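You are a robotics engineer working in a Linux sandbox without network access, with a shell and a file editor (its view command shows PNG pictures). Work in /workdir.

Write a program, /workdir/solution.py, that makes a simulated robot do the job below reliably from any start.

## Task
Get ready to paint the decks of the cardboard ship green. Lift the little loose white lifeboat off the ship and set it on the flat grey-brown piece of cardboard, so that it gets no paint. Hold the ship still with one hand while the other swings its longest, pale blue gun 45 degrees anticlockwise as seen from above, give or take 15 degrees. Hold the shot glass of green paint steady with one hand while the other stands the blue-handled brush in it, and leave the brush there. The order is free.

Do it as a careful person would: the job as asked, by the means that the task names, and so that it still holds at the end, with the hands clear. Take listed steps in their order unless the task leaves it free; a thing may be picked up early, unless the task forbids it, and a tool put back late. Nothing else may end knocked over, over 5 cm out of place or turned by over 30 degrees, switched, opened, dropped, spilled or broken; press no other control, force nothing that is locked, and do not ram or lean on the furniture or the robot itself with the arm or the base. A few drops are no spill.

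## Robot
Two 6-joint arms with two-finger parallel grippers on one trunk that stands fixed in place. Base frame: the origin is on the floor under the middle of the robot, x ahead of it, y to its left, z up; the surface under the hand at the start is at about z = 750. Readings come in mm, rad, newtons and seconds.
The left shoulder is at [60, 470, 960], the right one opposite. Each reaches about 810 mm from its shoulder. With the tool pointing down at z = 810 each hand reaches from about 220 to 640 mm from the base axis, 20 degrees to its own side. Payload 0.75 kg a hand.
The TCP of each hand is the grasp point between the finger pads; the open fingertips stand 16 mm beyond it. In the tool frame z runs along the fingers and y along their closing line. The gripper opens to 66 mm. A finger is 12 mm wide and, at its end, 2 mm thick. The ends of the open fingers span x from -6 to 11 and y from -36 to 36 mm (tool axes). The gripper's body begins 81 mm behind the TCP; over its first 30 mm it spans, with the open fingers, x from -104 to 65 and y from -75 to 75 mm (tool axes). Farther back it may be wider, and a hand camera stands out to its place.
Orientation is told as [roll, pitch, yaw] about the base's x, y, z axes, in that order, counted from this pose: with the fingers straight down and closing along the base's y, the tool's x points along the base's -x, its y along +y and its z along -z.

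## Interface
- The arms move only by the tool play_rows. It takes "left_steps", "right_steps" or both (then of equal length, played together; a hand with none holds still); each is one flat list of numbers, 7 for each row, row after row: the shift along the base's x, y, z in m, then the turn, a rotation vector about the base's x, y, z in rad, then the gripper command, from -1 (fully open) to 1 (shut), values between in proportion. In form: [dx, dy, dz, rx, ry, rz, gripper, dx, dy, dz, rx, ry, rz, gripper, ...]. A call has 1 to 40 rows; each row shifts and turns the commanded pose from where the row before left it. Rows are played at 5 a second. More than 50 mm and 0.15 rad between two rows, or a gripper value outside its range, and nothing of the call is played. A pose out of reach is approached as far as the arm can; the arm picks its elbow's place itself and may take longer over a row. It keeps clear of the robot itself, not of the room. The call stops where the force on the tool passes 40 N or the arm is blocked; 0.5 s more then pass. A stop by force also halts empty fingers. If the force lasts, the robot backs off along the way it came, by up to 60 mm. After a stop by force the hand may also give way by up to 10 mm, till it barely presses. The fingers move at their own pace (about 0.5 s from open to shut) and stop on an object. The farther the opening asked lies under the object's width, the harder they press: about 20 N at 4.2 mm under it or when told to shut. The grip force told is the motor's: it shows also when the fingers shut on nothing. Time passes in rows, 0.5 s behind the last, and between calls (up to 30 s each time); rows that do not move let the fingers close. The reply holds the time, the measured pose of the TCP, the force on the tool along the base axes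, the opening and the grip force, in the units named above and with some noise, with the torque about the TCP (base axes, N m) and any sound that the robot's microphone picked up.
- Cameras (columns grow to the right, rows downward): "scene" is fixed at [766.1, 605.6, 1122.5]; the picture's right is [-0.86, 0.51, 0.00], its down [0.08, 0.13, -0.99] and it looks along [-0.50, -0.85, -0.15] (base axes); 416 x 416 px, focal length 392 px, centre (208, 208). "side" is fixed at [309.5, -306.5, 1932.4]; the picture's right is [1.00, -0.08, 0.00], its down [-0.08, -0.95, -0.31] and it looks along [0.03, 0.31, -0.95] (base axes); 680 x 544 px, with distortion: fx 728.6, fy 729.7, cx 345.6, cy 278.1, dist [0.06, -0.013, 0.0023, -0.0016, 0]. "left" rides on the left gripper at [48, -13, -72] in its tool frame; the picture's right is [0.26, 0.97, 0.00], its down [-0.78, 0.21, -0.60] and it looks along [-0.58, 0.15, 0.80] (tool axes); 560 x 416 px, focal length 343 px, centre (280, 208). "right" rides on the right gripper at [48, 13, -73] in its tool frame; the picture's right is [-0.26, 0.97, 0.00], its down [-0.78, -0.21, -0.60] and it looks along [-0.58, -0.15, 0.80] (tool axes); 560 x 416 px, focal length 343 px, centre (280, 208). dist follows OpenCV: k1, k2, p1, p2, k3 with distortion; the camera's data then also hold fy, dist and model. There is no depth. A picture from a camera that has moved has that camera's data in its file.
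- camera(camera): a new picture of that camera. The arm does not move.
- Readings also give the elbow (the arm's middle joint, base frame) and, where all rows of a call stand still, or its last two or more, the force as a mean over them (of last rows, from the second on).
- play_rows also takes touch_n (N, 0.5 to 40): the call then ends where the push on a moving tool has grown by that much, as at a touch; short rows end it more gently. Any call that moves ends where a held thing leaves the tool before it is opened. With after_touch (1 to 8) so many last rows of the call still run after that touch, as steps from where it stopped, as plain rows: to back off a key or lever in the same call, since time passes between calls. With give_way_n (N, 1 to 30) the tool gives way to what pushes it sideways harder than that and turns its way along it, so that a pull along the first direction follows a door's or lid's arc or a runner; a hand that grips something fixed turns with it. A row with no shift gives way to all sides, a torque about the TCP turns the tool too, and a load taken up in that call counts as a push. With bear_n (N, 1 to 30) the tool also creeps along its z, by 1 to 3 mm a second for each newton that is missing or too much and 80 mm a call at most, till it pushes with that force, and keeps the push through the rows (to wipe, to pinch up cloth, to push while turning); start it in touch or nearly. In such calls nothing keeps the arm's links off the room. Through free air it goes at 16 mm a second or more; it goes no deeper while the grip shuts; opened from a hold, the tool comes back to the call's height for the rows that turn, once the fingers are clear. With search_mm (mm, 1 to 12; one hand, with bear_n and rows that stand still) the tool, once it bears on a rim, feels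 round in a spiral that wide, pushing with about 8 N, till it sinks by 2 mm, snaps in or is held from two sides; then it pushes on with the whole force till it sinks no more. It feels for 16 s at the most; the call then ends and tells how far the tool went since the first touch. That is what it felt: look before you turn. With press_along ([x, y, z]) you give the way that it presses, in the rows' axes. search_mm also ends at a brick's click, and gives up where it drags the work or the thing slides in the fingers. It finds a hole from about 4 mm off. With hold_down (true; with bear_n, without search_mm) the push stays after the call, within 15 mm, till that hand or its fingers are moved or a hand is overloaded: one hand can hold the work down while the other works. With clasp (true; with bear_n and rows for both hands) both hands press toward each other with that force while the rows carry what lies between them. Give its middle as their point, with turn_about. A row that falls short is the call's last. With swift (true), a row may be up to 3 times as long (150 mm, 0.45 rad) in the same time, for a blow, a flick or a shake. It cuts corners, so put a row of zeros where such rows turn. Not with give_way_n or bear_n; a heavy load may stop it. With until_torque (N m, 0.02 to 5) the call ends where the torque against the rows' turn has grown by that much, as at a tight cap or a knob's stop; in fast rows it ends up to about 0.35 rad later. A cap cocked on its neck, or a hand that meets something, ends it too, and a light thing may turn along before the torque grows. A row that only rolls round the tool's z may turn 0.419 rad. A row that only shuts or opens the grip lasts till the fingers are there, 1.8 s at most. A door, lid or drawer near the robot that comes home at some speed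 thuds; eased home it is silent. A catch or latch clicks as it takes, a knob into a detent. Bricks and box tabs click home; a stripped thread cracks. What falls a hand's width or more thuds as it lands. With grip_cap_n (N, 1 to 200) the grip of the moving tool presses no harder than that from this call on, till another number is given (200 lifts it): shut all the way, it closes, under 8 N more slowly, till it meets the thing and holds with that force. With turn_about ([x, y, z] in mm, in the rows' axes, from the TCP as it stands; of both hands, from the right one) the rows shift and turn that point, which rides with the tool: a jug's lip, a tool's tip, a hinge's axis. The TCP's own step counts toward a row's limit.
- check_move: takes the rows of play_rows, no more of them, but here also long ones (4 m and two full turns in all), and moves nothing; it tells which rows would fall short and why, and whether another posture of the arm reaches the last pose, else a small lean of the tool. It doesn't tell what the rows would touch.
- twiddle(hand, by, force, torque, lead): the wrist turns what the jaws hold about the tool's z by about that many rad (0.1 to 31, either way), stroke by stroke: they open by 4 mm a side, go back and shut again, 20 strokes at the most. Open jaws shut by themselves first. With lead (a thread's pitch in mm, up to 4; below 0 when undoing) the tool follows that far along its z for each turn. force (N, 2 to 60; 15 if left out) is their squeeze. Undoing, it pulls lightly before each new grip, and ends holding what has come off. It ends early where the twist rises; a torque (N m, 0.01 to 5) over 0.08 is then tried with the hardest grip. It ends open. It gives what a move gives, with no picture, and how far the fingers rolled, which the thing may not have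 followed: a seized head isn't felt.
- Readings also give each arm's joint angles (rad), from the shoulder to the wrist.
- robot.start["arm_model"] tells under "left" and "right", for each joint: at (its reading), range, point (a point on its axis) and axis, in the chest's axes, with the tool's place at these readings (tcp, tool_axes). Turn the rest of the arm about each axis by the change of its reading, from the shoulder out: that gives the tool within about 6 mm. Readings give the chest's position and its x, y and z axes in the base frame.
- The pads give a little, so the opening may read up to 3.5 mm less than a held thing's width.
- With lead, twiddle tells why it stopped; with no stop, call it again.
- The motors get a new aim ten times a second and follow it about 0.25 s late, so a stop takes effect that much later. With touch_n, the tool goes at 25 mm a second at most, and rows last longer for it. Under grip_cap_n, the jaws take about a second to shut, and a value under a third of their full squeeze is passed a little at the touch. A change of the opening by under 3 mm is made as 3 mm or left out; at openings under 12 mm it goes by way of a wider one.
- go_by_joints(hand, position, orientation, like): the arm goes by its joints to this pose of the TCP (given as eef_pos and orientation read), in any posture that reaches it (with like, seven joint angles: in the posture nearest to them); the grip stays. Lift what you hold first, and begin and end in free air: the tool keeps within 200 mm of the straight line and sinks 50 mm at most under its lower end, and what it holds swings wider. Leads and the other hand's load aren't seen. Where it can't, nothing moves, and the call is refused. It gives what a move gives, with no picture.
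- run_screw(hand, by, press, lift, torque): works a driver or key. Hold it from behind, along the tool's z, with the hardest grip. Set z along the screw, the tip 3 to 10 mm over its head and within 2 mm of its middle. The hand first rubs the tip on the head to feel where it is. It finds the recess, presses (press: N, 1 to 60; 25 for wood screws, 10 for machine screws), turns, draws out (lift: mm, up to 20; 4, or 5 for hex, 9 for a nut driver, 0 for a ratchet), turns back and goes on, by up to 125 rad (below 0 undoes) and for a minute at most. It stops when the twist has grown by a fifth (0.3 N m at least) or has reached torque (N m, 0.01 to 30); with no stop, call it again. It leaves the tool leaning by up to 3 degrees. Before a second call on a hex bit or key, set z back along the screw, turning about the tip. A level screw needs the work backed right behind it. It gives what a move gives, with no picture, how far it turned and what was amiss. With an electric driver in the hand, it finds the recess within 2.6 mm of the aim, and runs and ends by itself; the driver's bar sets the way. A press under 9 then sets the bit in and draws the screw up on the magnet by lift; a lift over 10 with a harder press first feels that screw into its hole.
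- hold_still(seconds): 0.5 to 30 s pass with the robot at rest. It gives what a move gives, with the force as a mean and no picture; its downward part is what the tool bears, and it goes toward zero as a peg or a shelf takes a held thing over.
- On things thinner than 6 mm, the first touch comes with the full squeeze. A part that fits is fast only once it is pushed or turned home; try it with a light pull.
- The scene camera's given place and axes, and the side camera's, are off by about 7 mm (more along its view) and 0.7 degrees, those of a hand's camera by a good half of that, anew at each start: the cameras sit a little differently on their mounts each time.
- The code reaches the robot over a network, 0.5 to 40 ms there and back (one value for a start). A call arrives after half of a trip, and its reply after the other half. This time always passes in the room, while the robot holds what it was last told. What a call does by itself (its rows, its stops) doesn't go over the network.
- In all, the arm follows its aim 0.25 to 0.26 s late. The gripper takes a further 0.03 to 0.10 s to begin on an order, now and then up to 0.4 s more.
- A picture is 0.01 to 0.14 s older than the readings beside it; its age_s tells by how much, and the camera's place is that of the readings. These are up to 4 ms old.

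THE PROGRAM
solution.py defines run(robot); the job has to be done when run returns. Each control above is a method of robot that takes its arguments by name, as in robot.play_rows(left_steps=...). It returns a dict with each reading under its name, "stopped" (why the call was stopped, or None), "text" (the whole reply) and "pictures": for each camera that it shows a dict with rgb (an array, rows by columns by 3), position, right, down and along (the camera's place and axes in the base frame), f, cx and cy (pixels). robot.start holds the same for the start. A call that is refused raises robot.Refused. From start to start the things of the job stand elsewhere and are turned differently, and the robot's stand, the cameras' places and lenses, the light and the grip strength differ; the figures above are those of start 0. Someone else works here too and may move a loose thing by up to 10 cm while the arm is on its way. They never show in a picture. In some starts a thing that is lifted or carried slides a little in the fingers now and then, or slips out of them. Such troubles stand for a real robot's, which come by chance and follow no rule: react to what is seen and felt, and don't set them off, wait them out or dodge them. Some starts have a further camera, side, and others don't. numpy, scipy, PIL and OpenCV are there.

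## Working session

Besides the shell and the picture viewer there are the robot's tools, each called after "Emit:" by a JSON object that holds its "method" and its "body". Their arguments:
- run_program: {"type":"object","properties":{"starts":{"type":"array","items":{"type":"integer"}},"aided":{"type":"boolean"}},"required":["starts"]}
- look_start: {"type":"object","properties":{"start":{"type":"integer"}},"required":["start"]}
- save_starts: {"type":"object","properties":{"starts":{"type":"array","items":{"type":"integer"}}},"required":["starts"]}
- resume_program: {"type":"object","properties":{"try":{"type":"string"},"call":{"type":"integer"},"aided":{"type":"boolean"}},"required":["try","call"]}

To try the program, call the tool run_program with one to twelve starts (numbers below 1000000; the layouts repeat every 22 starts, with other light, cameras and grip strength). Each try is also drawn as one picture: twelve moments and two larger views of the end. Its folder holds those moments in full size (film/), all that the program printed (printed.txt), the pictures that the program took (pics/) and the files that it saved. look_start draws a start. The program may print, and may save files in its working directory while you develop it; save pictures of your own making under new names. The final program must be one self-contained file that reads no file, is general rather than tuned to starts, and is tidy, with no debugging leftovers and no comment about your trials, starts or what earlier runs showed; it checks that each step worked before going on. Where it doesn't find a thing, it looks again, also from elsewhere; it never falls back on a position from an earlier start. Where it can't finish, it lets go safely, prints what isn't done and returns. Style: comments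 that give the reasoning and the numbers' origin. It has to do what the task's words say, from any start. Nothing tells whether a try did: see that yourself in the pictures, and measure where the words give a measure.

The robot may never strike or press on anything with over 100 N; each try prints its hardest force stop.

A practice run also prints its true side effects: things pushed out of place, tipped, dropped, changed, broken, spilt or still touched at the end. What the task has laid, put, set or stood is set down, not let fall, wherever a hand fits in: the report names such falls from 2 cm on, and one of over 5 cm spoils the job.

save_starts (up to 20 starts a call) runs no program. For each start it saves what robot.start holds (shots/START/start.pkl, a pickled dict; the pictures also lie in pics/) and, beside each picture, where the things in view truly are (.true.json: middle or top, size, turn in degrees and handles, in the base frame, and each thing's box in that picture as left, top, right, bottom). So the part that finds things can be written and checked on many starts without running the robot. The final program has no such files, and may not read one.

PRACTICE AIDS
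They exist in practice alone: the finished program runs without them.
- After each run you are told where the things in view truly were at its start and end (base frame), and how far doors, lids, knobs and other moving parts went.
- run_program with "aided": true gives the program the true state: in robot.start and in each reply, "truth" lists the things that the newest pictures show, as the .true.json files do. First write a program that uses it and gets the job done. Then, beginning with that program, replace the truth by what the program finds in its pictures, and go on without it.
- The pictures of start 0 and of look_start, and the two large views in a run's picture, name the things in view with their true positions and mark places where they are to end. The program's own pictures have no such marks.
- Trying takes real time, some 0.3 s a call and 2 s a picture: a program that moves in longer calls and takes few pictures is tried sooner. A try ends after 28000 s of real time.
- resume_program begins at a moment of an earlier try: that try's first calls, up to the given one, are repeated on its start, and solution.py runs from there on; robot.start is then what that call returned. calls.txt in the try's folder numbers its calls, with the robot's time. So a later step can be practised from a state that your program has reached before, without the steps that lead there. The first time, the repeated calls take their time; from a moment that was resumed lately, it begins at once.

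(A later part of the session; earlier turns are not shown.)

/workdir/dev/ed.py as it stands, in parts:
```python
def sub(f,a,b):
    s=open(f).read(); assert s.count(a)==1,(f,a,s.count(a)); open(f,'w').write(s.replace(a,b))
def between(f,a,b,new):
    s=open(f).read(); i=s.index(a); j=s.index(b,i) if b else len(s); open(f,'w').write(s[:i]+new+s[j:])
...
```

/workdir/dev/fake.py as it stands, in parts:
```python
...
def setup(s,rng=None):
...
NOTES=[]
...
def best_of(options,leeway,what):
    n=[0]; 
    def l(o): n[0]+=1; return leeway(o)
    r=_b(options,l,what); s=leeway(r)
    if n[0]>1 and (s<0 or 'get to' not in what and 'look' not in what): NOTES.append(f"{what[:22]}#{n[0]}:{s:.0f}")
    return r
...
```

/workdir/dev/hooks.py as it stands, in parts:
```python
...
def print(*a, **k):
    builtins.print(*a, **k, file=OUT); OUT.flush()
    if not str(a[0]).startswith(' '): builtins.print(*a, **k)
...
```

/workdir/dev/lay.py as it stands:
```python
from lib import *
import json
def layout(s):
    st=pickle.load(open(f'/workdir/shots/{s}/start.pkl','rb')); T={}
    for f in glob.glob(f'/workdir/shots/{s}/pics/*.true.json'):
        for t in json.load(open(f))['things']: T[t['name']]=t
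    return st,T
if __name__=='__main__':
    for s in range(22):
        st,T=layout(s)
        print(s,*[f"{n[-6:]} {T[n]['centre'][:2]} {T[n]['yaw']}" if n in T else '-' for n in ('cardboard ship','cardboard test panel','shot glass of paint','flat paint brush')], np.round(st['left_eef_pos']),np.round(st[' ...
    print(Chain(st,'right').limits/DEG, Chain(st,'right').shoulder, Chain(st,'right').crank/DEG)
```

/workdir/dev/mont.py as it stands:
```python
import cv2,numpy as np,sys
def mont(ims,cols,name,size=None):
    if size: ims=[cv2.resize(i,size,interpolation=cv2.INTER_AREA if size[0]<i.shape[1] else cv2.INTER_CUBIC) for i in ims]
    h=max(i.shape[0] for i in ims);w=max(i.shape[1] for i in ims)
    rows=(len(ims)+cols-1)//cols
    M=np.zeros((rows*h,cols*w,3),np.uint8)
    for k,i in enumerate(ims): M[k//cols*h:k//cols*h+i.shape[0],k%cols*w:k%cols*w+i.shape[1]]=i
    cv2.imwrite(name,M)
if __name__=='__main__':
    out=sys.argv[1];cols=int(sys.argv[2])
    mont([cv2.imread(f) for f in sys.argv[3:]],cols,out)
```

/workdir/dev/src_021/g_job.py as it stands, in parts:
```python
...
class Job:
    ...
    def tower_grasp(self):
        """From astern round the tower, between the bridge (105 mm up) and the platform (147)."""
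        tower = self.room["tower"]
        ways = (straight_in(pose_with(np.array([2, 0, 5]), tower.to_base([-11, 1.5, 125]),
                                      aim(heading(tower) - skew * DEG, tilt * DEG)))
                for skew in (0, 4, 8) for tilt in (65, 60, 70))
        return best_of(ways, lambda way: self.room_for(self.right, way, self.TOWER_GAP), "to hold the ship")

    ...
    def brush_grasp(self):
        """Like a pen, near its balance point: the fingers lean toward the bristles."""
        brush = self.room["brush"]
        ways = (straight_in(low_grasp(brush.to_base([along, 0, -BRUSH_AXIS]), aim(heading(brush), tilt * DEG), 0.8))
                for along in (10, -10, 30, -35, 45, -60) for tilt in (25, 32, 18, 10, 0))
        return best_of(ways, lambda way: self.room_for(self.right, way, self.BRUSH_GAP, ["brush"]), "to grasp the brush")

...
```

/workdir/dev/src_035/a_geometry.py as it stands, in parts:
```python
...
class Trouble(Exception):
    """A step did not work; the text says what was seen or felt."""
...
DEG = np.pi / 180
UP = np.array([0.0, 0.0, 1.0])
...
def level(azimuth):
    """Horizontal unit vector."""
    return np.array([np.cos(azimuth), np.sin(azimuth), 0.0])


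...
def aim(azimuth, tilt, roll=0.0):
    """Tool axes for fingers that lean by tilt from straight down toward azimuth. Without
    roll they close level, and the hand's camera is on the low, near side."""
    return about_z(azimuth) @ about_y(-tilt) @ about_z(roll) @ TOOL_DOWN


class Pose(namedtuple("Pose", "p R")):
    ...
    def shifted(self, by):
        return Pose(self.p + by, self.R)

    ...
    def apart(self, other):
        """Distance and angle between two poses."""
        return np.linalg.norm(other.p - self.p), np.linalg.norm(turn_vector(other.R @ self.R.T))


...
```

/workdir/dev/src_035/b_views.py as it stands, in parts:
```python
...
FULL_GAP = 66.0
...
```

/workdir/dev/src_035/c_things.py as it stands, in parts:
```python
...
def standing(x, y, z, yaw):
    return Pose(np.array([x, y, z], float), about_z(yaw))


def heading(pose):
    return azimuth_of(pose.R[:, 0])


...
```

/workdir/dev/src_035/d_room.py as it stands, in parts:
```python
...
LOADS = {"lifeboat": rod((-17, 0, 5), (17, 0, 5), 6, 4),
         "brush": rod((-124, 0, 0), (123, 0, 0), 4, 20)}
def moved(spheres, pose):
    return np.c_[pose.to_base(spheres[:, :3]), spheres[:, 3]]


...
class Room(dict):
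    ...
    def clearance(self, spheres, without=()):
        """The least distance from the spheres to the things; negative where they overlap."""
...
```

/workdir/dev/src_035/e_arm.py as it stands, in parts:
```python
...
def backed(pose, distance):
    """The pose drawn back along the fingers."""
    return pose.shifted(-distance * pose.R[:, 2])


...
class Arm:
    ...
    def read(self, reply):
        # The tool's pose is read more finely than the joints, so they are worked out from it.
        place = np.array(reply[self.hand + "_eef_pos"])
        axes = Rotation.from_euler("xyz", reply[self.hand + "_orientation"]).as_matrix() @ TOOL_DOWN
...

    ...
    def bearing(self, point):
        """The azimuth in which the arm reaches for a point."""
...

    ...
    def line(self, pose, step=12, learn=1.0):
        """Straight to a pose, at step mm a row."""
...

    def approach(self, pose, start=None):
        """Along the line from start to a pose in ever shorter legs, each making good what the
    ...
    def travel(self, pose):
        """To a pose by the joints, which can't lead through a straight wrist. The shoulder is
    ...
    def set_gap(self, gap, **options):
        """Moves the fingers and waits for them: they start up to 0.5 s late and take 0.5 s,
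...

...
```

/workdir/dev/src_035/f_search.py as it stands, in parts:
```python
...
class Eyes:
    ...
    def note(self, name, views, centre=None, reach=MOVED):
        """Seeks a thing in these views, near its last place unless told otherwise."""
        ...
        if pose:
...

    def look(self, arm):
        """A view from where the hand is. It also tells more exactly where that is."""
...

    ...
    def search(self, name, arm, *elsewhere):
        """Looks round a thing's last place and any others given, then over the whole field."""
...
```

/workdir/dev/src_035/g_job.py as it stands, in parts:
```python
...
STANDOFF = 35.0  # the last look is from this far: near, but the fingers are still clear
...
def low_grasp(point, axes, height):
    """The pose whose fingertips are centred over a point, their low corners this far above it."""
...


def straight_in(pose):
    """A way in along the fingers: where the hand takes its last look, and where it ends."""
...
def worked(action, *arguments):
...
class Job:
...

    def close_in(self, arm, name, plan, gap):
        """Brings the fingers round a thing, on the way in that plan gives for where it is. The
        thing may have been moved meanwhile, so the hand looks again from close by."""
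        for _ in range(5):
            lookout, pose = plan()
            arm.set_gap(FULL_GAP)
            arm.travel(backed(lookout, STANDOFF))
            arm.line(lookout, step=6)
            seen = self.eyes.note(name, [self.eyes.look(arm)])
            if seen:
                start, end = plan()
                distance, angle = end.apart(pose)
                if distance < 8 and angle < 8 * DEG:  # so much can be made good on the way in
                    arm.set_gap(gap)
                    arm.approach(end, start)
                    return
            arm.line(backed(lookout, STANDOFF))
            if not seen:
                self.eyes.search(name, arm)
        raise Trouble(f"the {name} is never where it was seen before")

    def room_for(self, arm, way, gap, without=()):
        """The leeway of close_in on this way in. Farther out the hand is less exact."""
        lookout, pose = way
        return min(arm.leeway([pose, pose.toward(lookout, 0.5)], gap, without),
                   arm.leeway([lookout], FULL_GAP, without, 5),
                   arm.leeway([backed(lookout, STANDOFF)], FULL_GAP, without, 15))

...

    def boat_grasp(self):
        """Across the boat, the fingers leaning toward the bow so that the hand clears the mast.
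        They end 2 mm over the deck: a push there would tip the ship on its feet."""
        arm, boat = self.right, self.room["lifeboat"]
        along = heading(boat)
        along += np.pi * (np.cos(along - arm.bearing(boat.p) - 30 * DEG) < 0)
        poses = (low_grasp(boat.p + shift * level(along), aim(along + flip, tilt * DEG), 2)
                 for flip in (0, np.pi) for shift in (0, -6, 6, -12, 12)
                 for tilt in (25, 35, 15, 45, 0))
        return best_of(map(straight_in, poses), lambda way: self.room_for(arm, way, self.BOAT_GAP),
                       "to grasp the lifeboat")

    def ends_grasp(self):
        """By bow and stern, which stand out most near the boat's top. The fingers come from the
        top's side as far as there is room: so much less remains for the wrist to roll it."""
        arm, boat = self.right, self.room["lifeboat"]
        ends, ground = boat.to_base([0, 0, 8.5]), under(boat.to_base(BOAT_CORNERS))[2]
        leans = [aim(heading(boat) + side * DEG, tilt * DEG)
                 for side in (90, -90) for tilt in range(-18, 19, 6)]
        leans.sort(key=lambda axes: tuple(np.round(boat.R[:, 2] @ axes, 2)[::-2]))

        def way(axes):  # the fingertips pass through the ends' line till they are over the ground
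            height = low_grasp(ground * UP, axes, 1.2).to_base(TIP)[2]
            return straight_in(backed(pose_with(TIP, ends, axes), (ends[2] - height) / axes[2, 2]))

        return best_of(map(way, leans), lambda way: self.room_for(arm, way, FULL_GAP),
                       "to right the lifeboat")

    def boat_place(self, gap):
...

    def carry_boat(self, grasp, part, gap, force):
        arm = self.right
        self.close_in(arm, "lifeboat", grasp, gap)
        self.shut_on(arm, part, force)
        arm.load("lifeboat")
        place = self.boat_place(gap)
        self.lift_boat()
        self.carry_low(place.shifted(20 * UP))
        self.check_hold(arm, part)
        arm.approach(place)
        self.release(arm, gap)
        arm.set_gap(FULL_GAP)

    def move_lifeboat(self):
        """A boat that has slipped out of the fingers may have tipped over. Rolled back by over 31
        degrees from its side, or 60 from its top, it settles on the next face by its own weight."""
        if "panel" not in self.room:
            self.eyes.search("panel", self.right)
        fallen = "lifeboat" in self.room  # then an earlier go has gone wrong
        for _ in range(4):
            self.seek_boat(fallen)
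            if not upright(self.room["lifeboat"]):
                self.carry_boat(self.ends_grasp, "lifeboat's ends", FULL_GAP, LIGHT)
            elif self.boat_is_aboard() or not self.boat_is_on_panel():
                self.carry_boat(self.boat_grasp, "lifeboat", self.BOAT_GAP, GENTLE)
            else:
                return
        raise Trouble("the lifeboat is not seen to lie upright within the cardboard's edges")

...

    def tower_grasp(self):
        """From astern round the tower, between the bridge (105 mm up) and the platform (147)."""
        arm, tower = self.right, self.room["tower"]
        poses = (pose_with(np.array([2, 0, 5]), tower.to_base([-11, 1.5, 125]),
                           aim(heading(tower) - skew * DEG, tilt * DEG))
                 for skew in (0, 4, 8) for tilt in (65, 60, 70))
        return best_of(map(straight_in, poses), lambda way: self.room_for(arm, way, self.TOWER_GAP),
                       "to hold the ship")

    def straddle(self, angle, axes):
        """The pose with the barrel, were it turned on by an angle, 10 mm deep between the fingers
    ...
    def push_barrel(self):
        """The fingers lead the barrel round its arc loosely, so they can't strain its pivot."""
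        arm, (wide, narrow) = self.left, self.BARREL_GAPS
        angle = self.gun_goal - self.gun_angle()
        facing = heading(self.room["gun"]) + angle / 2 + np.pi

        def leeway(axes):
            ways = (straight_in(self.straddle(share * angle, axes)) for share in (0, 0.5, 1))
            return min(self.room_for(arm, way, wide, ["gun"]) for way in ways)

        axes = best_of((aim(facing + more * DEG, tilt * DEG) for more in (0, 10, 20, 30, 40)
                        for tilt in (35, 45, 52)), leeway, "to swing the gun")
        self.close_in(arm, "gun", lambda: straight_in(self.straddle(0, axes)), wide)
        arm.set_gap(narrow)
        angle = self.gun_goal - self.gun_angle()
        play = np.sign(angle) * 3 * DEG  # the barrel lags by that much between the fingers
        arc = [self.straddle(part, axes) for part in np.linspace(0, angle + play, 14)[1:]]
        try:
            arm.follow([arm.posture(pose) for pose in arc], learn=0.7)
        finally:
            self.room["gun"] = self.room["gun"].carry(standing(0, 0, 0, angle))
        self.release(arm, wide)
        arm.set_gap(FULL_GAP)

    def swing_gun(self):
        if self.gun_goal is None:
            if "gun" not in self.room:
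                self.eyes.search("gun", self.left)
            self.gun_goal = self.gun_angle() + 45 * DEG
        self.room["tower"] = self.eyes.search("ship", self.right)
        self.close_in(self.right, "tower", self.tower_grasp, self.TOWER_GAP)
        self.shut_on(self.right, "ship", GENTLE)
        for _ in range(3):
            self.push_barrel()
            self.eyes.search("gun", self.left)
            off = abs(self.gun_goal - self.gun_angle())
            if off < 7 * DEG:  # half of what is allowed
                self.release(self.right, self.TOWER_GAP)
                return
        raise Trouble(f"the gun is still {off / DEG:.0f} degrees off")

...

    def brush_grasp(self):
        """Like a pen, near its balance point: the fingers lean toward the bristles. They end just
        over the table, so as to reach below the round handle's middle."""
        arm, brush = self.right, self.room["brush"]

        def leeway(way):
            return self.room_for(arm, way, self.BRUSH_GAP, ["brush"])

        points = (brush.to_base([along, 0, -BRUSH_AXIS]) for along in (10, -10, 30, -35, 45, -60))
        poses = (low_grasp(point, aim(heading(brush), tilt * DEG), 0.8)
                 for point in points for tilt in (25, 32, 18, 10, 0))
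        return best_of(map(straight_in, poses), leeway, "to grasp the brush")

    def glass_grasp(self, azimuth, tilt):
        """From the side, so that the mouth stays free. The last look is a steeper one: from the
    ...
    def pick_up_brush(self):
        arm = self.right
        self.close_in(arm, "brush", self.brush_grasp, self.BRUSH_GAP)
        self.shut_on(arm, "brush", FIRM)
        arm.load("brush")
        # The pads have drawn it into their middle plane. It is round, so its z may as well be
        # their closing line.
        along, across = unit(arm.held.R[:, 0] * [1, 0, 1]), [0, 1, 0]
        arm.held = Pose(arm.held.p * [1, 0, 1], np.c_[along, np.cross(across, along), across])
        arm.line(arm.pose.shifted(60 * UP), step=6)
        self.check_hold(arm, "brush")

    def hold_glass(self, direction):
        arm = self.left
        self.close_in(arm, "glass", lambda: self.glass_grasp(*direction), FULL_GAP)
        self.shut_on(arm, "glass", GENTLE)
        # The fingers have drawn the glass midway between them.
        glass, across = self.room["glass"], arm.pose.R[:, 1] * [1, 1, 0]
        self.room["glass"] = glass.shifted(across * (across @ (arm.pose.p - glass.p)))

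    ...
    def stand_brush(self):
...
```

```bash
cd /workdir; cat src/d_room.py src/e_arm.py; cat dev/ed.py dev/build.sh
```

```text
# --------------------------------------------------------------------------------------
# Keeping clear: the things are boxes (x, y and z from and to, in their own frames) and the
# arms are spheres (x, y, z, radius).
# --------------------------------------------------------------------------------------

BOXES = {
    "table": [(-2000, 2000, -2000, 2000, -500, 0)],
    "stand": [(-500, 168, -900, 900, 0, 86)],  # the plate that the arms stand on
    "ship": [(-212, 211, -33, 35, 0, DECK),  # hull
             (-124, -88, -71, 71, 0, 5), (52, 88, -71, 71, 0, 5),  # feet
             (-101, 100, -34, 36, 0, 88), (-18, 45, -29, 33, 0, 105),  # deckhouses, bridge
             (-122, -100, -23, -17, 73, 83), (-122, -100, 11, 18, 73, 83),  # small aft guns
             (-26, 4, -12, 14, 0, 143), (-31, 10, -15, 17, 143, 210),  # tower, mast and flag
             # The table astern is taken up by a sponge, pots and a jar; the hands stay over them.
             (-405, -326, -10, 95, 0, 36), (-700, -405, -20, 95, 0, 55),
             (-700, -330, -250, -20, 0, 90)],
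    "gun": [(-10, 76, -4, 4, 92, 114)],
    "glass": [(-22, 22, -15, 15, 0, 50), (-15, 15, -22, 22, 0, 50)],
    "brush": [(-127, 126, -5, 5, -4, 4)],
}


def hand_spheres(gap):
    """The gripper in its tool frame, from its told size and from pictures. The radii hold a
    margin that grows from nothing at the fingertips to about 6 mm at the body."""
    finger = np.array([(-0.4, 1, 15, 1), (8, 1, 15, 1), (-1, 2, 4, 4.5), (7, 3, 4, 5),
                       (-5, 4, -14, 8), (8, 7, -14, 9), (0, 8, -35, 20), (0, 8, -60, 25)])
    finger += [0, gap / 2, 0, 0]
    body = [(0, y, -92, 33) for y in (-52, -18, 18, 52)]  # the fingers' rail
    body += [(57, 13, -92, 20), (57, -13, -92, 20)]  # the camera, of either hand
    body += [(-55, 0, -118, 28), (-92, 0, -125, 38)]  # the bracket across from it
    body += [(0, 0, z, 46) for z in (-130, -165, -200)]  # motor and wrist
    return np.r_[finger, finger * [1, -1, 1, 1], body]


def rod(a, b, radius, count):
    return np.c_[np.linspace(a, b, count), np.full(count, radius)]


LOADS = {"lifeboat": rod((-17, 0, 5), (17, 0, 5), 6, 4),
         "brush": rod((-124, 0, 0), (123, 0, 0), 4, 20)}


def moved(spheres, pose):
    return np.c_[pose.to_base(spheres[:, :3]), spheres[:, 3]]


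def gap_between(these, those):
    distances = np.linalg.norm(these[:, None, :3] - those[:, :3], axis=2)
    return (distances - these[:, 3:] - those[:, 3]).min()


class Room(dict):
    """The pose of each thing by name, as it was last seen."""

    def clearance(self, spheres, without=()):
        """The least distance from the spheres to the things; negative where they overlap."""
        least = np.inf
        for name, pose in self.items():
            if name in BOXES and name not in without:
                boxes, own = np.array(BOXES[name]), pose.to_own(spheres[:, :3])[:, None]
                outside = np.maximum(boxes[:, 0::2] - own, own - boxes[:, 1::2])
                distance = np.linalg.norm(outside.clip(min=0), axis=2) + outside.max(2).clip(max=0)
                least = min(least, (distance.min(1) - spheres[:, 3]).min())
        return least


def best_of(options, leeway, what):
    """The first option that has leeway (mm) to spare; else the one that lacks least, as long
    as the margins in the spheres cover that."""
    best, most = None, -5
    for option in options:
        spare = leeway(option)
        if spare >= 0:
            return option
        if spare > most:
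            best, most = option, spare
    if best is None:
        raise Trouble(f"there is no room {what}")
    return best


# --------------------------------------------------------------------------------------
# Moving an arm.
# --------------------------------------------------------------------------------------

TRANSIT = 30.0  # clearance on the way: a long move may end 18 mm low before the sag is learnt
BLOCKED = 12.0  # friction leaves a short move at most half this far from its goal


def backed(pose, distance):
    """The pose drawn back along the fingers."""
    return pose.shifted(-distance * pose.R[:, 2])


def between(start, end, step):
    """Poses along a straight move, about step mm apart; a rad counts as 250 mm."""
    distance, angle = start.apart(end)
    count = int(max(distance, 250 * angle) / step) + 1
    return [start.toward(end, (k + 1) / count) for k in range(count)]


class Arm:
    """One arm, moved in true (calibrated) coordinates.

    A joint only follows once its command leads by enough to beat the friction, and sags
    besides. So each command is the wanted angle, plus the lead in the way that the joint is
    going, plus a sag that is learnt from where the joint came to rest before.
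    """
    # Half of each joint's dead band, from slow moves there and back. It changes with the
    # posture; these are its low values, as too much lead makes a joint hunt.
    LEAD = np.array([0.10, 1.05, 0.2, 0.05, 0.15, 0.0]) * DEG

    def __init__(self, robot, hand, calibration, room):
        self.robot, self.hand, self.calibration, self.room = robot, hand, calibration, room
        self.chain = calibration.chains[hand]
        self.side = self.chain.signs[0]  # 1 for the right arm, -1 for the left
        self.other = None
        self.grip = -1.0
        self.cargo = None  # the name of what the hand carries
        self.held = None  # its pose in the tool frame
        self.trail = []  # the postures since it was picked up
        self.bias = np.zeros(3)  # where the last picture showed the tool, less the model's place
        self.sag = np.zeros(6)
        self.read(robot.start)
        self.rebase()

    def read(self, reply):
        # The tool's pose is read more finely than the joints, so they are worked out from it.
        place = np.array(reply[self.hand + "_eef_pos"])
        axes = Rotation.from_euler("xyz", reply[self.hand + "_orientation"]).as_matrix() @ TOOL_DOWN
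        self.reading = self.chain.solve(Pose(place, axes))
        self.gap = reply[self.hand + "_finger_gap"]

    def rebase(self):
        """At the start and after a stop, the command stands where the arm is."""
        self.command = self.chain.pose(self.reading)
        self.going = np.zeros(6)

    @property
    def joints(self):
        return self.reading + self.calibration.offsets(self.hand)

    @property
    def pose(self):
        return self.chain.pose(self.joints).shifted(self.bias)

    def solve(self, pose):
        return self.chain.solve(pose.shifted(-self.bias))

    def posture(self, pose):
        joints = self.solve(pose)
        if self.chain.ease(joints) < -0.1:
            raise Trouble(f"the {self.hand} hand can't reach {np.round(pose.p)}")
        return joints

    def bearing(self, point):
        """The azimuth in which the arm reaches for a point."""
        return azimuth_of(point - self.chain.shoulder)

    def spheres(self, joints, gap=None):
        """Hand, cargo and forearm in this posture."""
        tool, points, _ = self.chain.links(joints)
        own = hand_spheres(self.gap if gap is None else gap)
        if self.cargo:
            own = np.r_[own, moved(LOADS[self.cargo], self.held)]
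        return np.r_[moved(own, tool), rod(points[3], points[2], 45, 6)] + [*self.bias, 0]

    def clearance(self, joints, gap=None, without=()):
        spheres = self.spheres(joints, gap)
        least = self.room.clearance(spheres, without)
        if "other arm" not in without:
            least = min(least, gap_between(spheres, self.other.spheres(self.other.joints)))
        return least

    def leeway(self, poses, gap=None, without=(), margin=0.0):
        """The least room (mm) at these poses, beyond the margin. A joint that is 0.01 rad from
        the end of its range counts like 1 mm."""
        postures = [self.solve(pose) for pose in poses]
        ease = 100 * min(self.chain.ease(joints) for joints in postures)
        if ease < -10:
            return ease
        return min(ease, min(self.clearance(joints, gap, without) for joints in postures) - margin)

    def play(self, commands, **options):
        """Plays commanded poses, a row each unless they are too far apart for that."""
        steps = []
        for a, b in zip([self.command] + commands, commands):
            distance, angle = a.apart(b)
            parts = int(max(distance / 45, angle / 0.14)) + 1  # a row may be 50 mm and 0.15 rad
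            row = np.r_[(b.p - a.p) / 1000, turn_vector(b.R @ a.R.T)] / parts
            steps += parts * [*row.tolist(), self.grip]
        try:
            reply = self.robot.play_rows(**{self.hand + "_steps": steps}, **options)
        except self.robot.Refused as refusal:
            raise Trouble(f"a move of the {self.hand} arm was refused ({refusal})")
        self.command = commands[-1]
        self.read(reply)
        if reply["stopped"] or any("as far as the arm can" in key for key in reply):
            self.rebase()
            raise Trouble(f"the {self.hand} arm was stopped: {reply['stopped'] or 'out of reach'}")

    def follow(self, postures, learn=1.0):
        """Goes through true joint angles, resting every few rows to learn the sag anew. Near a
        goal only a share of the miss is learnt, as the rest may be friction that lets go."""
        for leg in np.array_split(postures, -(-len(postures) // 7)):
            offsets, before, commands = self.calibration.offsets(self.hand), self.joints, []
            for joints in leg:
                # The lead changes sides over the first 0.2 degrees of a move the other way.
                self.going = np.clip(self.going + (joints - before) / (0.1 * DEG), -1, 1)
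                before = joints
                lead = self.going * self.LEAD
                commands.append(self.chain.pose(joints - offsets + self.sag + lead))
            self.trail += list(leg)
            self.play(commands + commands[-1:])
            self.sag = np.clip(self.sag + learn * (leg[-1] - self.joints), -5 * DEG, 5 * DEG)

    def line(self, pose, step=12, learn=1.0):
        """Straight to a pose, at step mm a row."""
        self.follow([self.posture(pose) for pose in between(self.pose, pose, step)], learn)

    def approach(self, pose, start=None):
        """Along the line from start to a pose in ever shorter legs, each making good what the
        last one missed. The joints keep their way, and so their friction: it lands within 2 mm."""
        start = start or self.pose
        for left in (0.6, 0.3, 0.12, 0.0):
            goal = pose.toward(start, left)
            self.line(goal, step=4, learn=0.7)
            if self.miss(goal) > BLOCKED:
                raise Trouble(f"something holds the {self.hand} hand back")
        if self.miss(pose) > 1.5:
            self.line(pose, learn=0.7)

    def relax(self):
        """Takes the lead off, under which the joints would creep on while the hand is to stay."""
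        self.going = np.zeros(6)
        self.follow([self.joints], learn=0)

    def miss(self, pose):
        return np.linalg.norm(self.pose.to_base(TIP) - pose.to_base(TIP))

    def swing(self, start, end):
        """Postures of a move in which all joints turn evenly, the tool at most 28 mm a row."""
        distance, _ = self.chain.pose(start).apart(self.chain.pose(end))
        count = int(max(distance, 250 * np.abs(end - start).max()) / 28) + 1
        return list(np.linspace(start, end, count + 1)[1:])

    def travel(self, pose):
        """To a pose by the joints, which can't lead through a straight wrist. The shoulder is
        raised at either end as far as it takes to pass over everything."""
        start, end = self.joints, self.posture(pose)
        margin = min(TRANSIT, self.clearance(start) - 3, self.clearance(end) - 3)

        def routes():
            for lifts in sorted(itertools.product((0, 0.1, 0.2, 0.35, 0.55), repeat=2), key=sum):
                stops = start, *([start, end] - np.outer(lifts, [0, 1, 0, 0, 0, 0])), end
                yield [self.swing(a, b) for a, b in zip(stops, stops[1:]) if np.any(a != b)]

        def leeway(route):
            return min((min(self.clearance(joints) - margin, 100 * self.chain.ease(joints) + 10)
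                        for leg in route for joints in leg), default=0)

        for leg in best_of(routes(), leeway, f"to bring the {self.hand} hand to {pose.p.round()}"):
            self.follow(leg)

    def park(self):
        """High up at its own side, clear of the table and of the other arm's work."""
        self.travel(Pose(np.array([300, -480 * self.side, 1090]), aim(0, 0)))

    def set_gap(self, gap, **options):
        """Moves the fingers and waits for them: they start up to 0.5 s late and take 0.5 s,
        or 1 s when their force is capped."""
        grip = float(np.clip(1 - 2 * gap / FULL_GAP, -1, 1))
        if grip != self.grip:
            self.grip = grip
            self.play([self.command] * (8 if options else 4), **options)

    def load(self, name):
        """From now on the thing counts as a part of the hand."""
        self.cargo, self.held = name, self.pose.relate(self.room.pop(name))
        self.trail = [self.joints]

    def retrace(self):
        """Back along the way that the cargo came, which is known to be free."""
        here = np.linalg.norm(self.trail - self.joints, axis=1).argmin()
        self.follow(self.trail[here::-1], learn=0.7)

    def unload(self):
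        """Set down or lost, the thing is to be sought where the hand had it last."""
        if self.cargo:
            self.room[self.cargo], self.cargo = self.pose.carry(self.held), None

    def rest(self):
        self.read(self.robot.hold_still(seconds=0.5))

    def picture(self):
        """A view from where the arm has come to rest."""
        self.rest()
        picture = self.robot.camera(camera=self.hand)["pictures"][self.hand]
        return View(self.hand, picture, self.reading, self.gap)
def sub(f,a,b):
    s=open(f).read(); assert s.count(a)==1,(f,a,s.count(a)); open(f,'w').write(s.replace(a,b))
def between(f,a,b,new):
    s=open(f).read(); i=s.index(a); j=s.index(b,i) if b else len(s); open(f,'w').write(s[:i]+new+s[j:])
GE,B,C,R,A,F,G=('/workdir/src/'+n+'.py' for n in ('a_geometry','b_views','c_things','d_room','e_arm','f_search','g_job'))
#!/bin/bash
cd /workdir; if [ -n "$1" ]; then cat src/*.py dev/hooks.py dev/$1.py > solution.py; else cat src/*.py > solution.py; fi; python -m py_compile solution.py && wc -l solution.py
```

```bash
cd /workdir; ls runs | tail -12; ls runs/036_start156; grep -n -i "brush" runs/036_start156/dev.txt | cut -c1-220 | head -60; cat dev/r1.py | head -80
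```

```text
035_start148
035_start149
035_start150
035_start151
036_start152
036_start153
036_start154
036_start155
036_start156
036_start157
036_start158
036_start159
calls.txt
dev.txt
film
film.png
log.pkl
pics
printed.txt
solution.py
20: 22:brush s0.67 f0.67 f0.67 f0.82 d[1.5 0.5] 0
21: 23:brush s0.60 f0.70 f0.70 f0.74 d[ 1.2 -0.4] 0
22: 24:brush s0.51 f0.68 f0.68 f0.71 d[ 2.5 -0.3] 0
23: 25:brush s0.59 f0.68 f0.68 f0.66 d[-2.3 -0. ] 0
24: 26:brush s0.50 f0.68 f0.69 f0.71 d[ 2.2 -0.3] 0
25: 27:brush s0.65 f0.65 f0.65 f0.60 d[-2.4  0.2] -0
26:Trouble: the brush is never where it was seen before
27: 28:brush s0.67 f0.68 f0.68 f0.83 d[-1.5  0.6] -0
28: 29:brush s0.63 f0.66 f0.66 f0.62 d[ 1.2 -0.7] 1
29: 30:brush s0.50 f0.69 f0.68 f0.73 d[1.6 0. ] 0
30: 31:brush s0.58 f0.67 f0.67 f0.65 d[-1.5 -0. ] -0
31: 32:brush s0.55 f0.69 f0.69 f0.68 d[3.1 0.1] 0
32: 33:brush s0.58 f0.67 f0.67 f0.64 d[-3.1 -0. ] -0
33:Trouble: the brush is never where it was seen before
34: 34:brush s0.69 f0.68 f0.68 f0.83 d[-1.5  0.5] -0
35: 35:brush s0.52 f0.69 f0.69 f0.72 d[ 4.  -0.5] 1
36: 36:brush s0.66 f0.66 f0.66 f0.63 d[-1.4 -0. ] 0
38: hold brush 6.0
39: hold brush 6.0
43: hold brush 6.0
44: 38:brush_turn 0.2
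46: 39:brush_shift f0.45 [ 0.9  0.7 -0.7]
47:Slip brush [376.1  87.3 907.3]
49: 40:brush s0.60 f0.64 f0.64 f0.69 d[ 7.  -0.1] -1
50: 41:brush s0.54 f0.66 f0.66 f0.54 d[ 1.  -0.5] 0
51: 42:brush s0.47 f0.67 f0.67 f0.54 d[ 3.1 -0. ] 0
52: 43:brush s0.54 f0.66 f0.66 f0.54 d[-3.2  0. ] -0
53: 44:brush s0.59 f0.64 f0.64 f0.52 d[0. 0.] 0
54: 45:brush s0.54 f0.66 f0.66 f0.54 d[ 0.3 -0. ] 0
56: hold brush 6.2
57: hold brush 6.2
61: hold brush 6.2
62: 47:brush_turn 0.2
64: 48:brush_shift f0.44 [-1.1  0.7  0.3]
66: 50:brush f0.72 d[6.1 0.1] -0
real_run = run
def run(robot):
    install(robot)
    try: real_run(robot)
    except Exception: print(traceback.format_exc()[-900:])
    finally: dump(robot)
```

```bash
cd /workdir; cat dev/fake.py; cat dev/f8.py; cat dev/r2.py
```

```text
from lay import *
import traceback,time
class Fake:
    Refused=KeyError
    def __init__(s,st):
        s.start=st; s.P={}; s.gap={}; s.hold={'left':0,'right':0}; s.t=0; s.calls=0
        for h in ('left','right'):
            s.P[h]=Pose(np.array(st[h+'_eef_pos'],float),Rotation.from_euler('xyz',st[h+'_orientation']).as_matrix()@TOOL_DOWN); s.gap[h]=66
    def reply(s):
        r={'stopped':None}
        for h,P in s.P.items():
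            r[h+'_eef_pos']=P.p; r[h+'_orientation']=Rotation.from_matrix(P.R@TOOL_DOWN).as_euler('xyz'); r[h+'_finger_gap']=s.gap[h]
        return r
    def play_rows(s,**k):
        s.calls+=1
        for h in s.P:
            if h+'_steps' in k:
                for r in np.reshape(k[h+'_steps'],(-1,7)):
                    s.P[h]=Pose(s.P[h].p+r[:3]*1000,turn(r[3:6])@s.P[h].R); s.gap[h]=max(s.hold[h],33*(1-r[6])); s.t+=.2
        s.t+=.5
        return s.reply()
    def hold_still(s,seconds): return s.reply()
Arm.LEAD=np.zeros(6)
def setup(s,rng=None):
    st,T=layout(s); rb=Fake(st); job=Job(rb); room=job.room
    def P(n,z,dy=0): c=T[n]['centre']; return standing(c[0],c[1],750+z,T[n]['yaw']*DEG+dy)
    true=dict(ship=P('cardboard ship',0,np.pi),panel=P('cardboard test panel',0),glass=P('shot glass of paint',0),brush=P('flat paint brush',3.6))
    sh=true['ship']; true['gun']=Pose(sh.to_base(GUN_PIVOT),sh.R); true['tower']=sh
    true['lifeboat']=Pose(sh.to_base([-152,-1,50]),about_z(6*DEG)@sh.R)
    if rng: true['lifeboat']=Pose(sh.to_base([rng.uniform(-180,-125),rng.uniform(-12,12),50]),about_z(rng.uniform(-20,20)*DEG)@sh.R)
    E=job.eyes
    for n in list(E.finders): E.finders[n]=(lambda n: lambda *a: true[n])(n)
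    Arm.picture=lambda self: None
    E.look=lambda arm: None
    for a in job.arms:
        a.other.park(); list(E.tour(a,0))
    job.left.park()
    E.brush_turn=lambda *a: 0; E.brush_shift=lambda *a: np.zeros(3)
    for n in ('ship','gun','panel','glass','brush'): room[n]=true[n]
    W={'lifeboat':14,'ship':20,'glass':41,'brush':6}
    so=job.shut_on
    def shut(arm,name,*a): rb.hold[arm.hand]=W[name]; so(arm,name,*a); rb.hold[arm.hand]=0; rb.keep=name; rb.hold[arm.hand]=W[name]
    job.shut_on=shut
    sg=Arm.set_gap
    def setg(arm):
        def f(gap,**o):
            if gap>0 and arm.cargo=="lifeboat": true['lifeboat']=standing(*arm.pose.p[:2],752,0)
            if gap>0 and arm.cargo=='brush': true['brush']=arm.pose.carry(arm.held)
            if gap>0: rb.hold[arm.hand]=0
            if gap==13: rb.sw=True
            if gap==26 and getattr(rb,'sw',0): true['gun']=Pose(true['gun'].p,about_z(45*DEG)@true['gun'].R); rb.sw=False
            sg(arm,gap,**o)
        return f
    for a in job.arms: a.set_gap=setg(a)
    return job,rb,true
NOTES=[]
_b=best_of
def best_of(options,leeway,what):
    n=[0]; 
    def l(o): n[0]+=1; return leeway(o)
    r=_b(options,l,what); s=leeway(r)
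    if n[0]>1 and (s<0 or 'get to' not in what and 'look' not in what): NOTES.append(f"{what[:22]}#{n[0]}:{s:.0f}")
    return r
import lib; lib.best_of=best_of
if __name__=='__main__':
    steps=sys.argv[1].split(',')
    for s in (map(int,sys.argv[2].split(',')) if len(sys.argv)>2 and sys.argv[2]!='all' else range(22)):
        NOTES.clear(); t=time.time()
        try:
            job,rb,true=setup(s,np.random.default_rng(s) if len(sys.argv)>3 else None)
            for n in steps: getattr(job,n)()
            for a in job.arms: a.park()
        except Trouble as e: NOTES.append('FAIL '+str(e)+' @'+' '.join(f.name for f in traceback.extract_tb(e.__traceback__)[1:-2]))
        print(s,'%.0fs %d calls cpu%.1f'%(rb.t,rb.calls,time.time()-t),*dict.fromkeys(NOTES),sep=' | ')
# how often does the end-grip carry need travel, and how high does the boat go?
exec(open('f7.py').read().split('C=collections')[0])
N=collections.Counter(); H=[]
for s in range(int(sys.argv[1]),int(sys.argv[2])):
    rng=np.random.default_rng(s); job,rb,true=setup(s%22); room=job.room; arm=job.right
    where=['panel','table'][s//22%2]; roll=rng.choice([SIDE,-SIDE,SIDE,-SIDE,np.pi])
    if where=='panel': p=room['panel'].to_base([rng.uniform(-50,50),rng.uniform(-25,25),2]); yaw=rng.uniform(0,6.28)
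    else:
        while True:
            a,b=room['panel'].p,room['ship'].to_base(AFT_DECK.p); p=a+rng.uniform(0.15,0.9)*(b-a)+rng.uniform(-30,30,3); p[2]=750; yaw=rng.uniform(0,6.28)
            if room.clearance(np.array([[*p,0]])+[0,0,5,0],['table'])>25: break
    if len(sys.argv)>3: yaw=heading(room['ship'])+rng.uniform(-10,50)*DEG+np.pi*rng.integers(2)
    state=[standing(*p,yaw).carry(LY(roll))]; room['lifeboat']=state[0]
    job.eyes.finders['lifeboat']=lambda *a: state[0]
    job.eyes.tipped_boat=lambda *a: None if upright(state[0]) else state[0]
    def shut(arm,name,*a): rb.hold['right']=44 if 'ends' in name else 14; Job.shut_on(job,arm,name,*a)
    job.shut_on=shut; hist=[round(abs(roll)/DEG)]; top=[0]
    def release(arm,gap):
        if arm.cargo:
            state[0],a=settle(arm.pose.carry(arm.held),752)
            h=max(arm.chain.pose(q).carry(arm.held).p[2] for q in arm.trail)-750; H.append((h,len(arm.trail))); hist.append((a,round(h),len(arm.trail)))
        Job.release(job,arm,gap)
    job.release=release
    ok=False
    for k in range(3):
        try: job.move_lifeboat(); ok=True; break
        except Trouble as e:
            if 'upright' not in str(e): hist.append(str(e)); break
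    N[where,ok]+=1
    if not ok: print(s,where,hist)
H=np.array(H); print(N,len(H),'height pct',np.percentile(H[:,0],[25,50,75,90]).round(),'rows',np.percentile(H[:,1],[25,50,75,90]))
# ---- simulated slips and stops ----
import random
_play = Arm.play
SLIP = {'lifeboat': random.choice([0, 1, 1, 2, 2, 3, 4, 5, 6]), 'brush': random.choice([1, 2, 3, 4, 5, 6, 7, 9, 11, 14])}
STOP = 0.0
def play(self, commands, **o):
    if self.cargo and SLIP[self.cargo] is not None and len(commands) > 1:
        SLIP[self.cargo] -= 1
        if SLIP[self.cargo] < 0:
            SLIP[self.cargo] = None
            k = max(1, len(commands) // 2)
            if random.random() < STOP:
                print('Stop', self.cargo, self.pose.p)
                _play(self, commands[:k] + commands[k - 1:k])
                raise Trouble('simulated stop')
            print('Slip', self.cargo, self.pose.p)
            self.grip = 1 - 2 * (self.gap + 8) / FULL_GAP
            _play(self, commands[:k] + commands[k - 1:k] * 2)
            self.grip = 1.0
            _play(self, [self.command] * 5)
            raise Trouble('simulated slip')
    _play(self, commands, **o)
Arm.play = play
```

```bash
cd /workdir/dev; grep -n "_grasp\|close_in" *.py | grep -v "^e[0-9]\|^ed" | cut -c1-140 | head -20; cat > e200.py <<'EOF'
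from ed import *
between(G,'    def close_in(self','    def room_for(','''    def close_in(self, arm, name, ways, gap, without=()):
        """Brings the fingers round a thing, on one of the ways in for where it is. The thing may
        have been moved meanwhile, so the hand looks again from close by."""
        def choose(options):
            return best_of(options, lambda way: self.room_for(arm, way, gap, without),
                           f"to grasp the {name}")

        def astray(way):  # by more than can be made good on the way in
            distance, angle = way[1].apart(pose)
            return distance > 8 or angle > 8 * DEG

        for _ in range(5):
            lookout, pose = choose(ways())
            arm.set_gap(FULL_GAP)
            arm.travel(backed(lookout, STANDOFF))
            arm.line(lookout, step=6)
            seen = self.eyes.note(name, [self.eyes.look(arm)])
            if seen:  # the way begun now comes first, or the hand might waver between two
                start, end = way = choose(sorted(ways(), key=astray))
                if not astray(way):
                    arm.set_gap(gap)
                    arm.approach(end, start)
                    return
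            arm.line(backed(lookout, STANDOFF))
            if not seen:
                self.eyes.search(name, arm)
        raise Trouble(f"the {name} is never where it was seen before")

''')
sub(G,'    def boat_grasp(self):','    def boat_grasps(self):')
sub(G,'''        poses = (low_grasp(boat.p + shift * level(along), aim(along + flip, tilt * DEG), 2)
                 for flip in (0, np.pi) for shift in (0, -6, 6, -12, 12)
                 for tilt in (25, 35, 15, 45, 0))
        return best_of(map(straight_in, poses), lambda way: self.room_for(arm, way, self.BOAT_GAP),
                       "to grasp the lifeboat")
''','''        poses = (low_grasp(boat.p + shift * level(along), aim(along + flip, tilt * DEG), 2)
                 for flip in (0, np.pi) for shift in (0, -6, 6, -12, 12)
                 for tilt in (25, 35, 15, 45, 0))
        return map(straight_in, poses)
''')
sub(G,'''        arm, boat = self.right, self.room["lifeboat"]
        along = heading(boat)
        along += np.pi * (np.cos(along - arm.bearing(boat.p) - 30 * DEG) < 0)
''','''        boat = self.room["lifeboat"]
        along = heading(boat)
        along += np.pi * (np.cos(along - self.right.bearing(boat.p) - 30 * DEG) < 0)
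''')
sub(G,'    def ends_grasp(self):','    def ends_grasps(self):')
sub(G,'''        arm, boat = self.right, self.room["lifeboat"]
        ends, ground''','''        boat = self.room["lifeboat"]
        ends, ground''')
sub(G,'''        return best_of(map(way, leans), lambda way: self.room_for(arm, way, FULL_GAP),
                       "to right the lifeboat")
''','''        return map(way, leans)
''')
sub(G,'def carry_boat(self, grasp, part, gap, force):','def carry_boat(self, grasps, part, gap, force):')
sub(G,'self.close_in(arm, "lifeboat", grasp, gap)','self.close_in(arm, "lifeboat", grasps, gap)')
sub(G,'self.carry_boat(self.ends_grasp,','self.carry_boat(self.ends_grasps,')
sub(G,'self.carry_boat(self.boat_grasp,','self.carry_boat(self.boat_grasps,')
sub(G,'    def tower_grasp(self):','    def tower_grasps(self):')
sub(G,'''        arm, tower = self.right, self.room["tower"]
''','''        tower = self.room["tower"]
''')
sub(G,'''        return best_of(map(straight_in, poses), lambda way: self.room_for(arm, way, self.TOWER_GAP),
                       "to hold the ship")
''','''        return map(straight_in, poses)
''')
sub(G,'self.close_in(self.right, "tower", self.tower_grasp,','self.close_in(self.right, "tower", self.tower_grasps,')
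sub(G,'self.close_in(arm, "gun", lambda: straight_in(self.straddle(0, axes)), wide)','self.close_in(arm, "gun", lambda: [straight_in(self.straddle(0, axes))], wide, ["gun"])')
sub(G,'    def brush_grasp(self):','    def brush_grasps(self):')
sub(G,'''        arm, brush = self.right, self.room["brush"]

        def leeway(way):
            return self.room_for(arm, way, self.BRUSH_GAP, ["brush"])

''','''        brush = self.room["brush"]
''')
sub(G,'''        return best_of(map(straight_in, poses), leeway, "to grasp the brush")
''','''        return map(straight_in, poses)
''')
sub(G,'self.close_in(arm, "brush", self.brush_grasp, self.BRUSH_GAP)','self.close_in(arm, "brush", self.brush_grasps, self.BRUSH_GAP, ["brush"])')
sub(G,'''        self.close_in(arm, "glass", lambda: self.glass_grasp(*direction), FULL_GAP)
''','''        self.close_in(arm, "glass", lambda: [self.glass_grasp(*direction)], FULL_GAP,
                      ["glass", "table"])
''')
EOF
PYTHONPATH=. python e200.py; cat lib.py | head -30; sed -i 's/if n\[0\]>1 and (s<0 or/if s<0 or n[0]>1 and (s<0 or/' fake.py; python -W ignore fake.py move_lifeboat,swing_gun,stand_brush all r
```

```text
f6.py:9:            pose=low_grasp(P+[0,0,2],aim(arm.bearing(P)+az*DEG,tilt*DEG),0.8)
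r5.py:44:        height = low_grasp(ground * UP, axes, 1.2).to_base(TIP)[2]
r5.py:47:    blind(self, self.close_in, arm, 'lifeboat', lambda: way(best), FULL_GAP)
r5.py:63:    blind(self, self.carry_boat, self.ends_grasp, "lifeboat's ends", FULL_GAP, self.right.travel)
r5b.py:38:        height = low_grasp(ground * UP, axes, 1.2).to_base(TIP)[2]
r5b.py:41:    blind(self, self.close_in, arm, 'lifeboat', lambda: way(best), FULL_GAP)
r5b.py:57:    blind(self, self.carry_boat, self.ends_grasp, "lifeboat's ends", FULL_GAP, self.right.travel)
r6.py:46:        height = low_grasp(ground * UP, axes, 1.2).to_base(TIP)[2]
r6.py:49:    blind(self, self.close_in, arm, 'lifeboat', lambda: way(best), FULL_GAP)
r6b.py:40:        height = low_grasp(ground * UP, axes, 1.2).to_base(TIP)[2]
r6b.py:43:    blind(self, self.close_in, arm, 'lifeboat', lambda: way(best), FULL_GAP)
solution_014.py:1179:def low_grasp(point, axes, height):
solution_014.py:1201:    def close_in(self, arm, name, plan, gap):
solution_014.py:1223:        """The leeway of close_in on this way in."""
solution_014.py:1246:    def boat_grasp(self):
solution_014.py:1251:        ways = (straight_in(low_grasp(boat.p + shift * level(along), aim(along + flip, tilt * DEG), 2))
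solution_014.py:1299:        self.close_in(arm, "lifeboat", self.boat_grasp, self.BOAT_GAP)
solution_014.py:1328:    def tower_grasp(self):
solution_014.py:1355:        self.close_in(arm, "gun", lambda: straight_in(self.straddle(0, axes)), wide)
solution_014.py:1372:        self.close_in(self.right, "ship", self.tower_grasp, self.TOWER_GAP)
import os; os.environ['OMP_NUM_THREADS']='1'
import glob,pickle,sys
sys.path.insert(0,'/workdir/dev')
from mont import mont
import __main__
for f in sorted(glob.glob('/workdir/src/*.py')):
    exec(compile(open(f).read(),f,'exec'),globals())
np.set_printoptions(precision=2,suppress=True,linewidth=200)
def loadcal(run,redo=False):
    d=f'/workdir/runs/{run}'
    D=pickle.load(open(d+'/log.pkl','rb'))
    cal=Calibration({h:Chain(D['start'],h) for h in ('right','left')})
    V=[]
    for e in D['log']:
        v=View(e['hand'],e['pic'],e['joints'],e['gap']); v.tag=e['tag']; v.truth=e.get('truth'); V.append(v)
    if os.path.exists(d+'/cal.pkl') and not redo:
        c=pickle.load(open(d+'/cal.pkl','rb'))
        cal.errors,cal.table,cal.wood=c['errors'],c['table'],c['wood']; cal.mounts={h:Pose(*m) for h,m in c['mounts'].items()}
        for v,s in zip(V,c['slack']): v.slack=s; v.wood=cal.wood[v.hand]; v.mask_fingers(cal.mount(v.hand)); cal.place(v)
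    else:
        cal.start([v for v in V if v.tag=='s'])
        for v in V:
            if v.tag!='s': cal.add(v)
        for v in V: cal.place(v)
        pickle.dump(dict(wood=cal.wood,errors=cal.errors,table=cal.table,mounts={h:tuple(m) for h,m in cal.mounts.items()},slack=[v.slack for v in V]),open(d+'/cal.pkl','wb'))
    return cal,V,D
def bgr(v): return v.rgb[:,:,::-1].copy()
RUNS=['007_start3','007_start4']+[f'011_start{s}' for s in (0,1,2,5,6,7,8,9,10,11)]
R14=[f'014_start{s}' for s in (0,1,2,4,7,10)]+[f'015_start{s}' for s in (3,5,6,8,9,11,12,13,14,15,16,17)]
R16=[f'016_start{s}' for s in (9,13,17,18,19,20,21,22,23,24,25,26)]
0 | 275s 158 calls cpu0.7 | to set the lifeboat do#5:13 | to lift the lifeboat#2:6 | to carry the lifeboat#8:3 | to bring the right han#17:3
1 | 264s 153 calls cpu0.6 | to carry the lifeboat#7:5 | to bring the right han#6:3
2 | 268s 156 calls cpu0.6 | to carry the lifeboat#7:3 | to bring the right han#6:1
3 | 271s 156 calls cpu0.8 | to carry the lifeboat#7:2 | to bring the right han#17:3
4 | 274s 158 calls cpu0.6 | to grasp the lifeboat#2:2 | to lift the lifeboat#4:9 | to carry the lifeboat#8:2 | to bring the right han#6:3
5 | 265s 153 calls cpu0.6 | to lift the lifeboat#3:5 | to carry the lifeboat#7:4 | to bring the right han#10:3
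6 | 270s 156 calls cpu0.8 | to set the lifeboat do#3:10 | to carry the lifeboat#10:5 | to bring the right han#17:3
7 | 274s 159 calls cpu0.6 | to set the lifeboat do#3:13 | to lift the lifeboat#2:5 | to carry the lifeboat#7:6 | to bring the right han#2:7 | to bring the right han#6:0 | to bring the left hand#3:5
8 | 268s 156 calls cpu0.6 | to carry the lifeboat#7:2 | to bring the right han#6:3
9 | 270s 157 calls cpu0.7 | to set the lifeboat do#3:15 | to carry the lifeboat#18:4 | to bring the right han#6:1 | to bring the right han#3:3
10 | 275s 160 calls cpu0.8 | to grasp the lifeboat#2:2 | to lift the lifeboat#2:2 | to carry the lifeboat#16:1 | to bring the right han#17:3
11 | 272s 155 calls cpu0.7 | to carry the lifeboat#7:2 | to bring the right han#17:0
12 | 266s 155 calls cpu0.7 | to carry the lifeboat#7:2 | to bring the right han#17:3
13 | 270s 157 calls cpu0.6 | to lift the lifeboat#3:2 | to carry the lifeboat#8:5 | to bring the right han#3:2
14 | 272s 159 calls cpu0.9 | to lift the lifeboat#2:1 | to carry the lifeboat#14:8 | to bring the right han#25:-0
15 | 264s 155 calls cpu0.5 | to lift the lifeboat#2:2 | to carry the lifeboat#7:3
16 | 264s 152 calls cpu0.6 | to set the lifeboat do#3:3 | to carry the lifeboat#7:3 | to bring the right han#10:2
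17 | 272s 158 calls cpu0.8 | to lift the lifeboat#3:5 | to carry the lifeboat#16:4 | to bring the right han#17:3
18 | 271s 155 calls cpu0.7 | to carry the lifeboat#7:2 | to bring the right han#17:3
19 | 269s 155 calls cpu0.8 | to set the lifeboat do#5:16 | to carry the lifeboat#8:2 | to bring the right han#17:0
20 | 269s 156 calls cpu0.9 | to carry the lifeboat#8:2 | to bring the right han#25:-2
21 | 273s 158 calls cpu0.6 | to lift the lifeboat#3:7 | to carry the lifeboat#8:2 | to bring the right han#6:3
```

```bash
cd /workdir/dev; cat > f9.py <<'EOF'
# glass or brush moved by up to 10 cm: does the plan still go through?
exec(open('fake.py').read().split("if __name__")[0])
import collections
C=collections.Counter()
for s in range(int(sys.argv[1]),int(sys.argv[2])):
    rng=np.random.default_rng(s); job,rb,true=setup(s%22); room=job.room
    name=['glass','brush'][s//22%2]; old=true[name]
    for k in range(200):
        d=rng.uniform(30,100)*level(rng.uniform(0,6.28)); new=old.shifted(d)
        sph=moved(LOADS['brush'],new) if name=='brush' else np.array([[*new.p+25*UP,22]])
        if room.clearance(sph,['table',name])>15: break
    late=s//44%2
    if late:   # moved while the arm is on its way
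        ci=job.close_in
        def close_in(arm,n,*a):
            if n==name: true[name]=new
            ci(arm,n,*a)
        job.close_in=close_in
    else: true[name]=room[name]=new
    hist=[]; NOTES.clear()
    for k in range(3):
        try: job.stand_brush(); hist.append('ok'); break
        except Trouble as e:
            hist.append(str(e))
            for a in job.arms: worked(job.let_go,a)
            if 'brush' in room and room['brush'].p[2]<770: true['brush']=room['brush']=standing(*room['brush'].p[:2],753.6,heading(room['brush']))
    C[name,late,hist[-1]=='ok',len(hist)]+=1
    g=[n for n in NOTES if 'glass' in n]
    if hist!=['ok'] or g: print(s,name,late,new.p[:2].round(),hist,*dict.fromkeys(g))
print(sorted(C.items()))
EOF
python -W ignore f9.py 0 176 2>&1 | cut -c1-220 | tail -60
```

```text
9 glass 0 [348. 250.] ['there is no room to stand the brush in the glass', 'there is no room to stand the brush in the glass', 'there is no room to stand the brush in the glass']
10 glass 0 [462. 243.] ['there is no room to stand the brush in the glass', 'there is no room to stand the brush in the glass', 'there is no room to stand the brush in the glass']
13 glass 0 [417. -42.] ['there is no room to grasp the glass', 'there is no room to grasp the glass', 'there is no room to grasp the glass']
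15 glass 0 [406. -24.] ['there is no room to grasp the glass', 'there is no room to grasp the glass', 'there is no room to grasp the glass']
17 glass 0 [445. 189.] ['there is no room to stand the brush in the glass', 'there is no room to stand the brush in the glass', 'there is no room to stand the brush in the glass']
46 glass 1 [474. 151.] ["the right hand can't reach [476. 135. 971.]", 'ok']
56 glass 1 [453. 187.] ["the right hand can't reach [439. 182. 971.]", 'there is no room to stand the brush in the glass', 'there is no room to stand the brush in the glass']
58 glass 1 [439.  28.] ['there is no room to grasp the glass', 'ok']
59 glass 1 [408. -15.] ['ok'] to grasp the glass#1:-2
60 glass 1 [436. 128.] ['ok'] to grasp the glass#1:-3
141 glass 1 [451. 159.] ["the right hand can't reach [453. 144. 971.]", 'ok']
142 glass 1 [461. 170.] ["the right hand can't reach [461. 154. 971.]", 'ok']
143 glass 1 [428.   5.] ['there is no room to grasp the glass', 'ok']
144 glass 1 [490. 147.] ["the right hand can't reach [475. 142. 971.]", 'there is no room to stand the brush in the glass', 'there is no room to stand the brush in the glass'] to grasp the glass#1:-2
147 glass 1 [395. -49.] ['there is no room to grasp the glass', 'ok']
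[(('brush', 0, True, 1), 44), (('brush', 1, True, 1), 44), (('glass', 0, False, 3), 5), (('glass', 0, True, 1), 39), (('glass', 1, False, 3), 2), (('glass', 1, True, 1), 36), (('glass', 1, True, 2), 6)]
```

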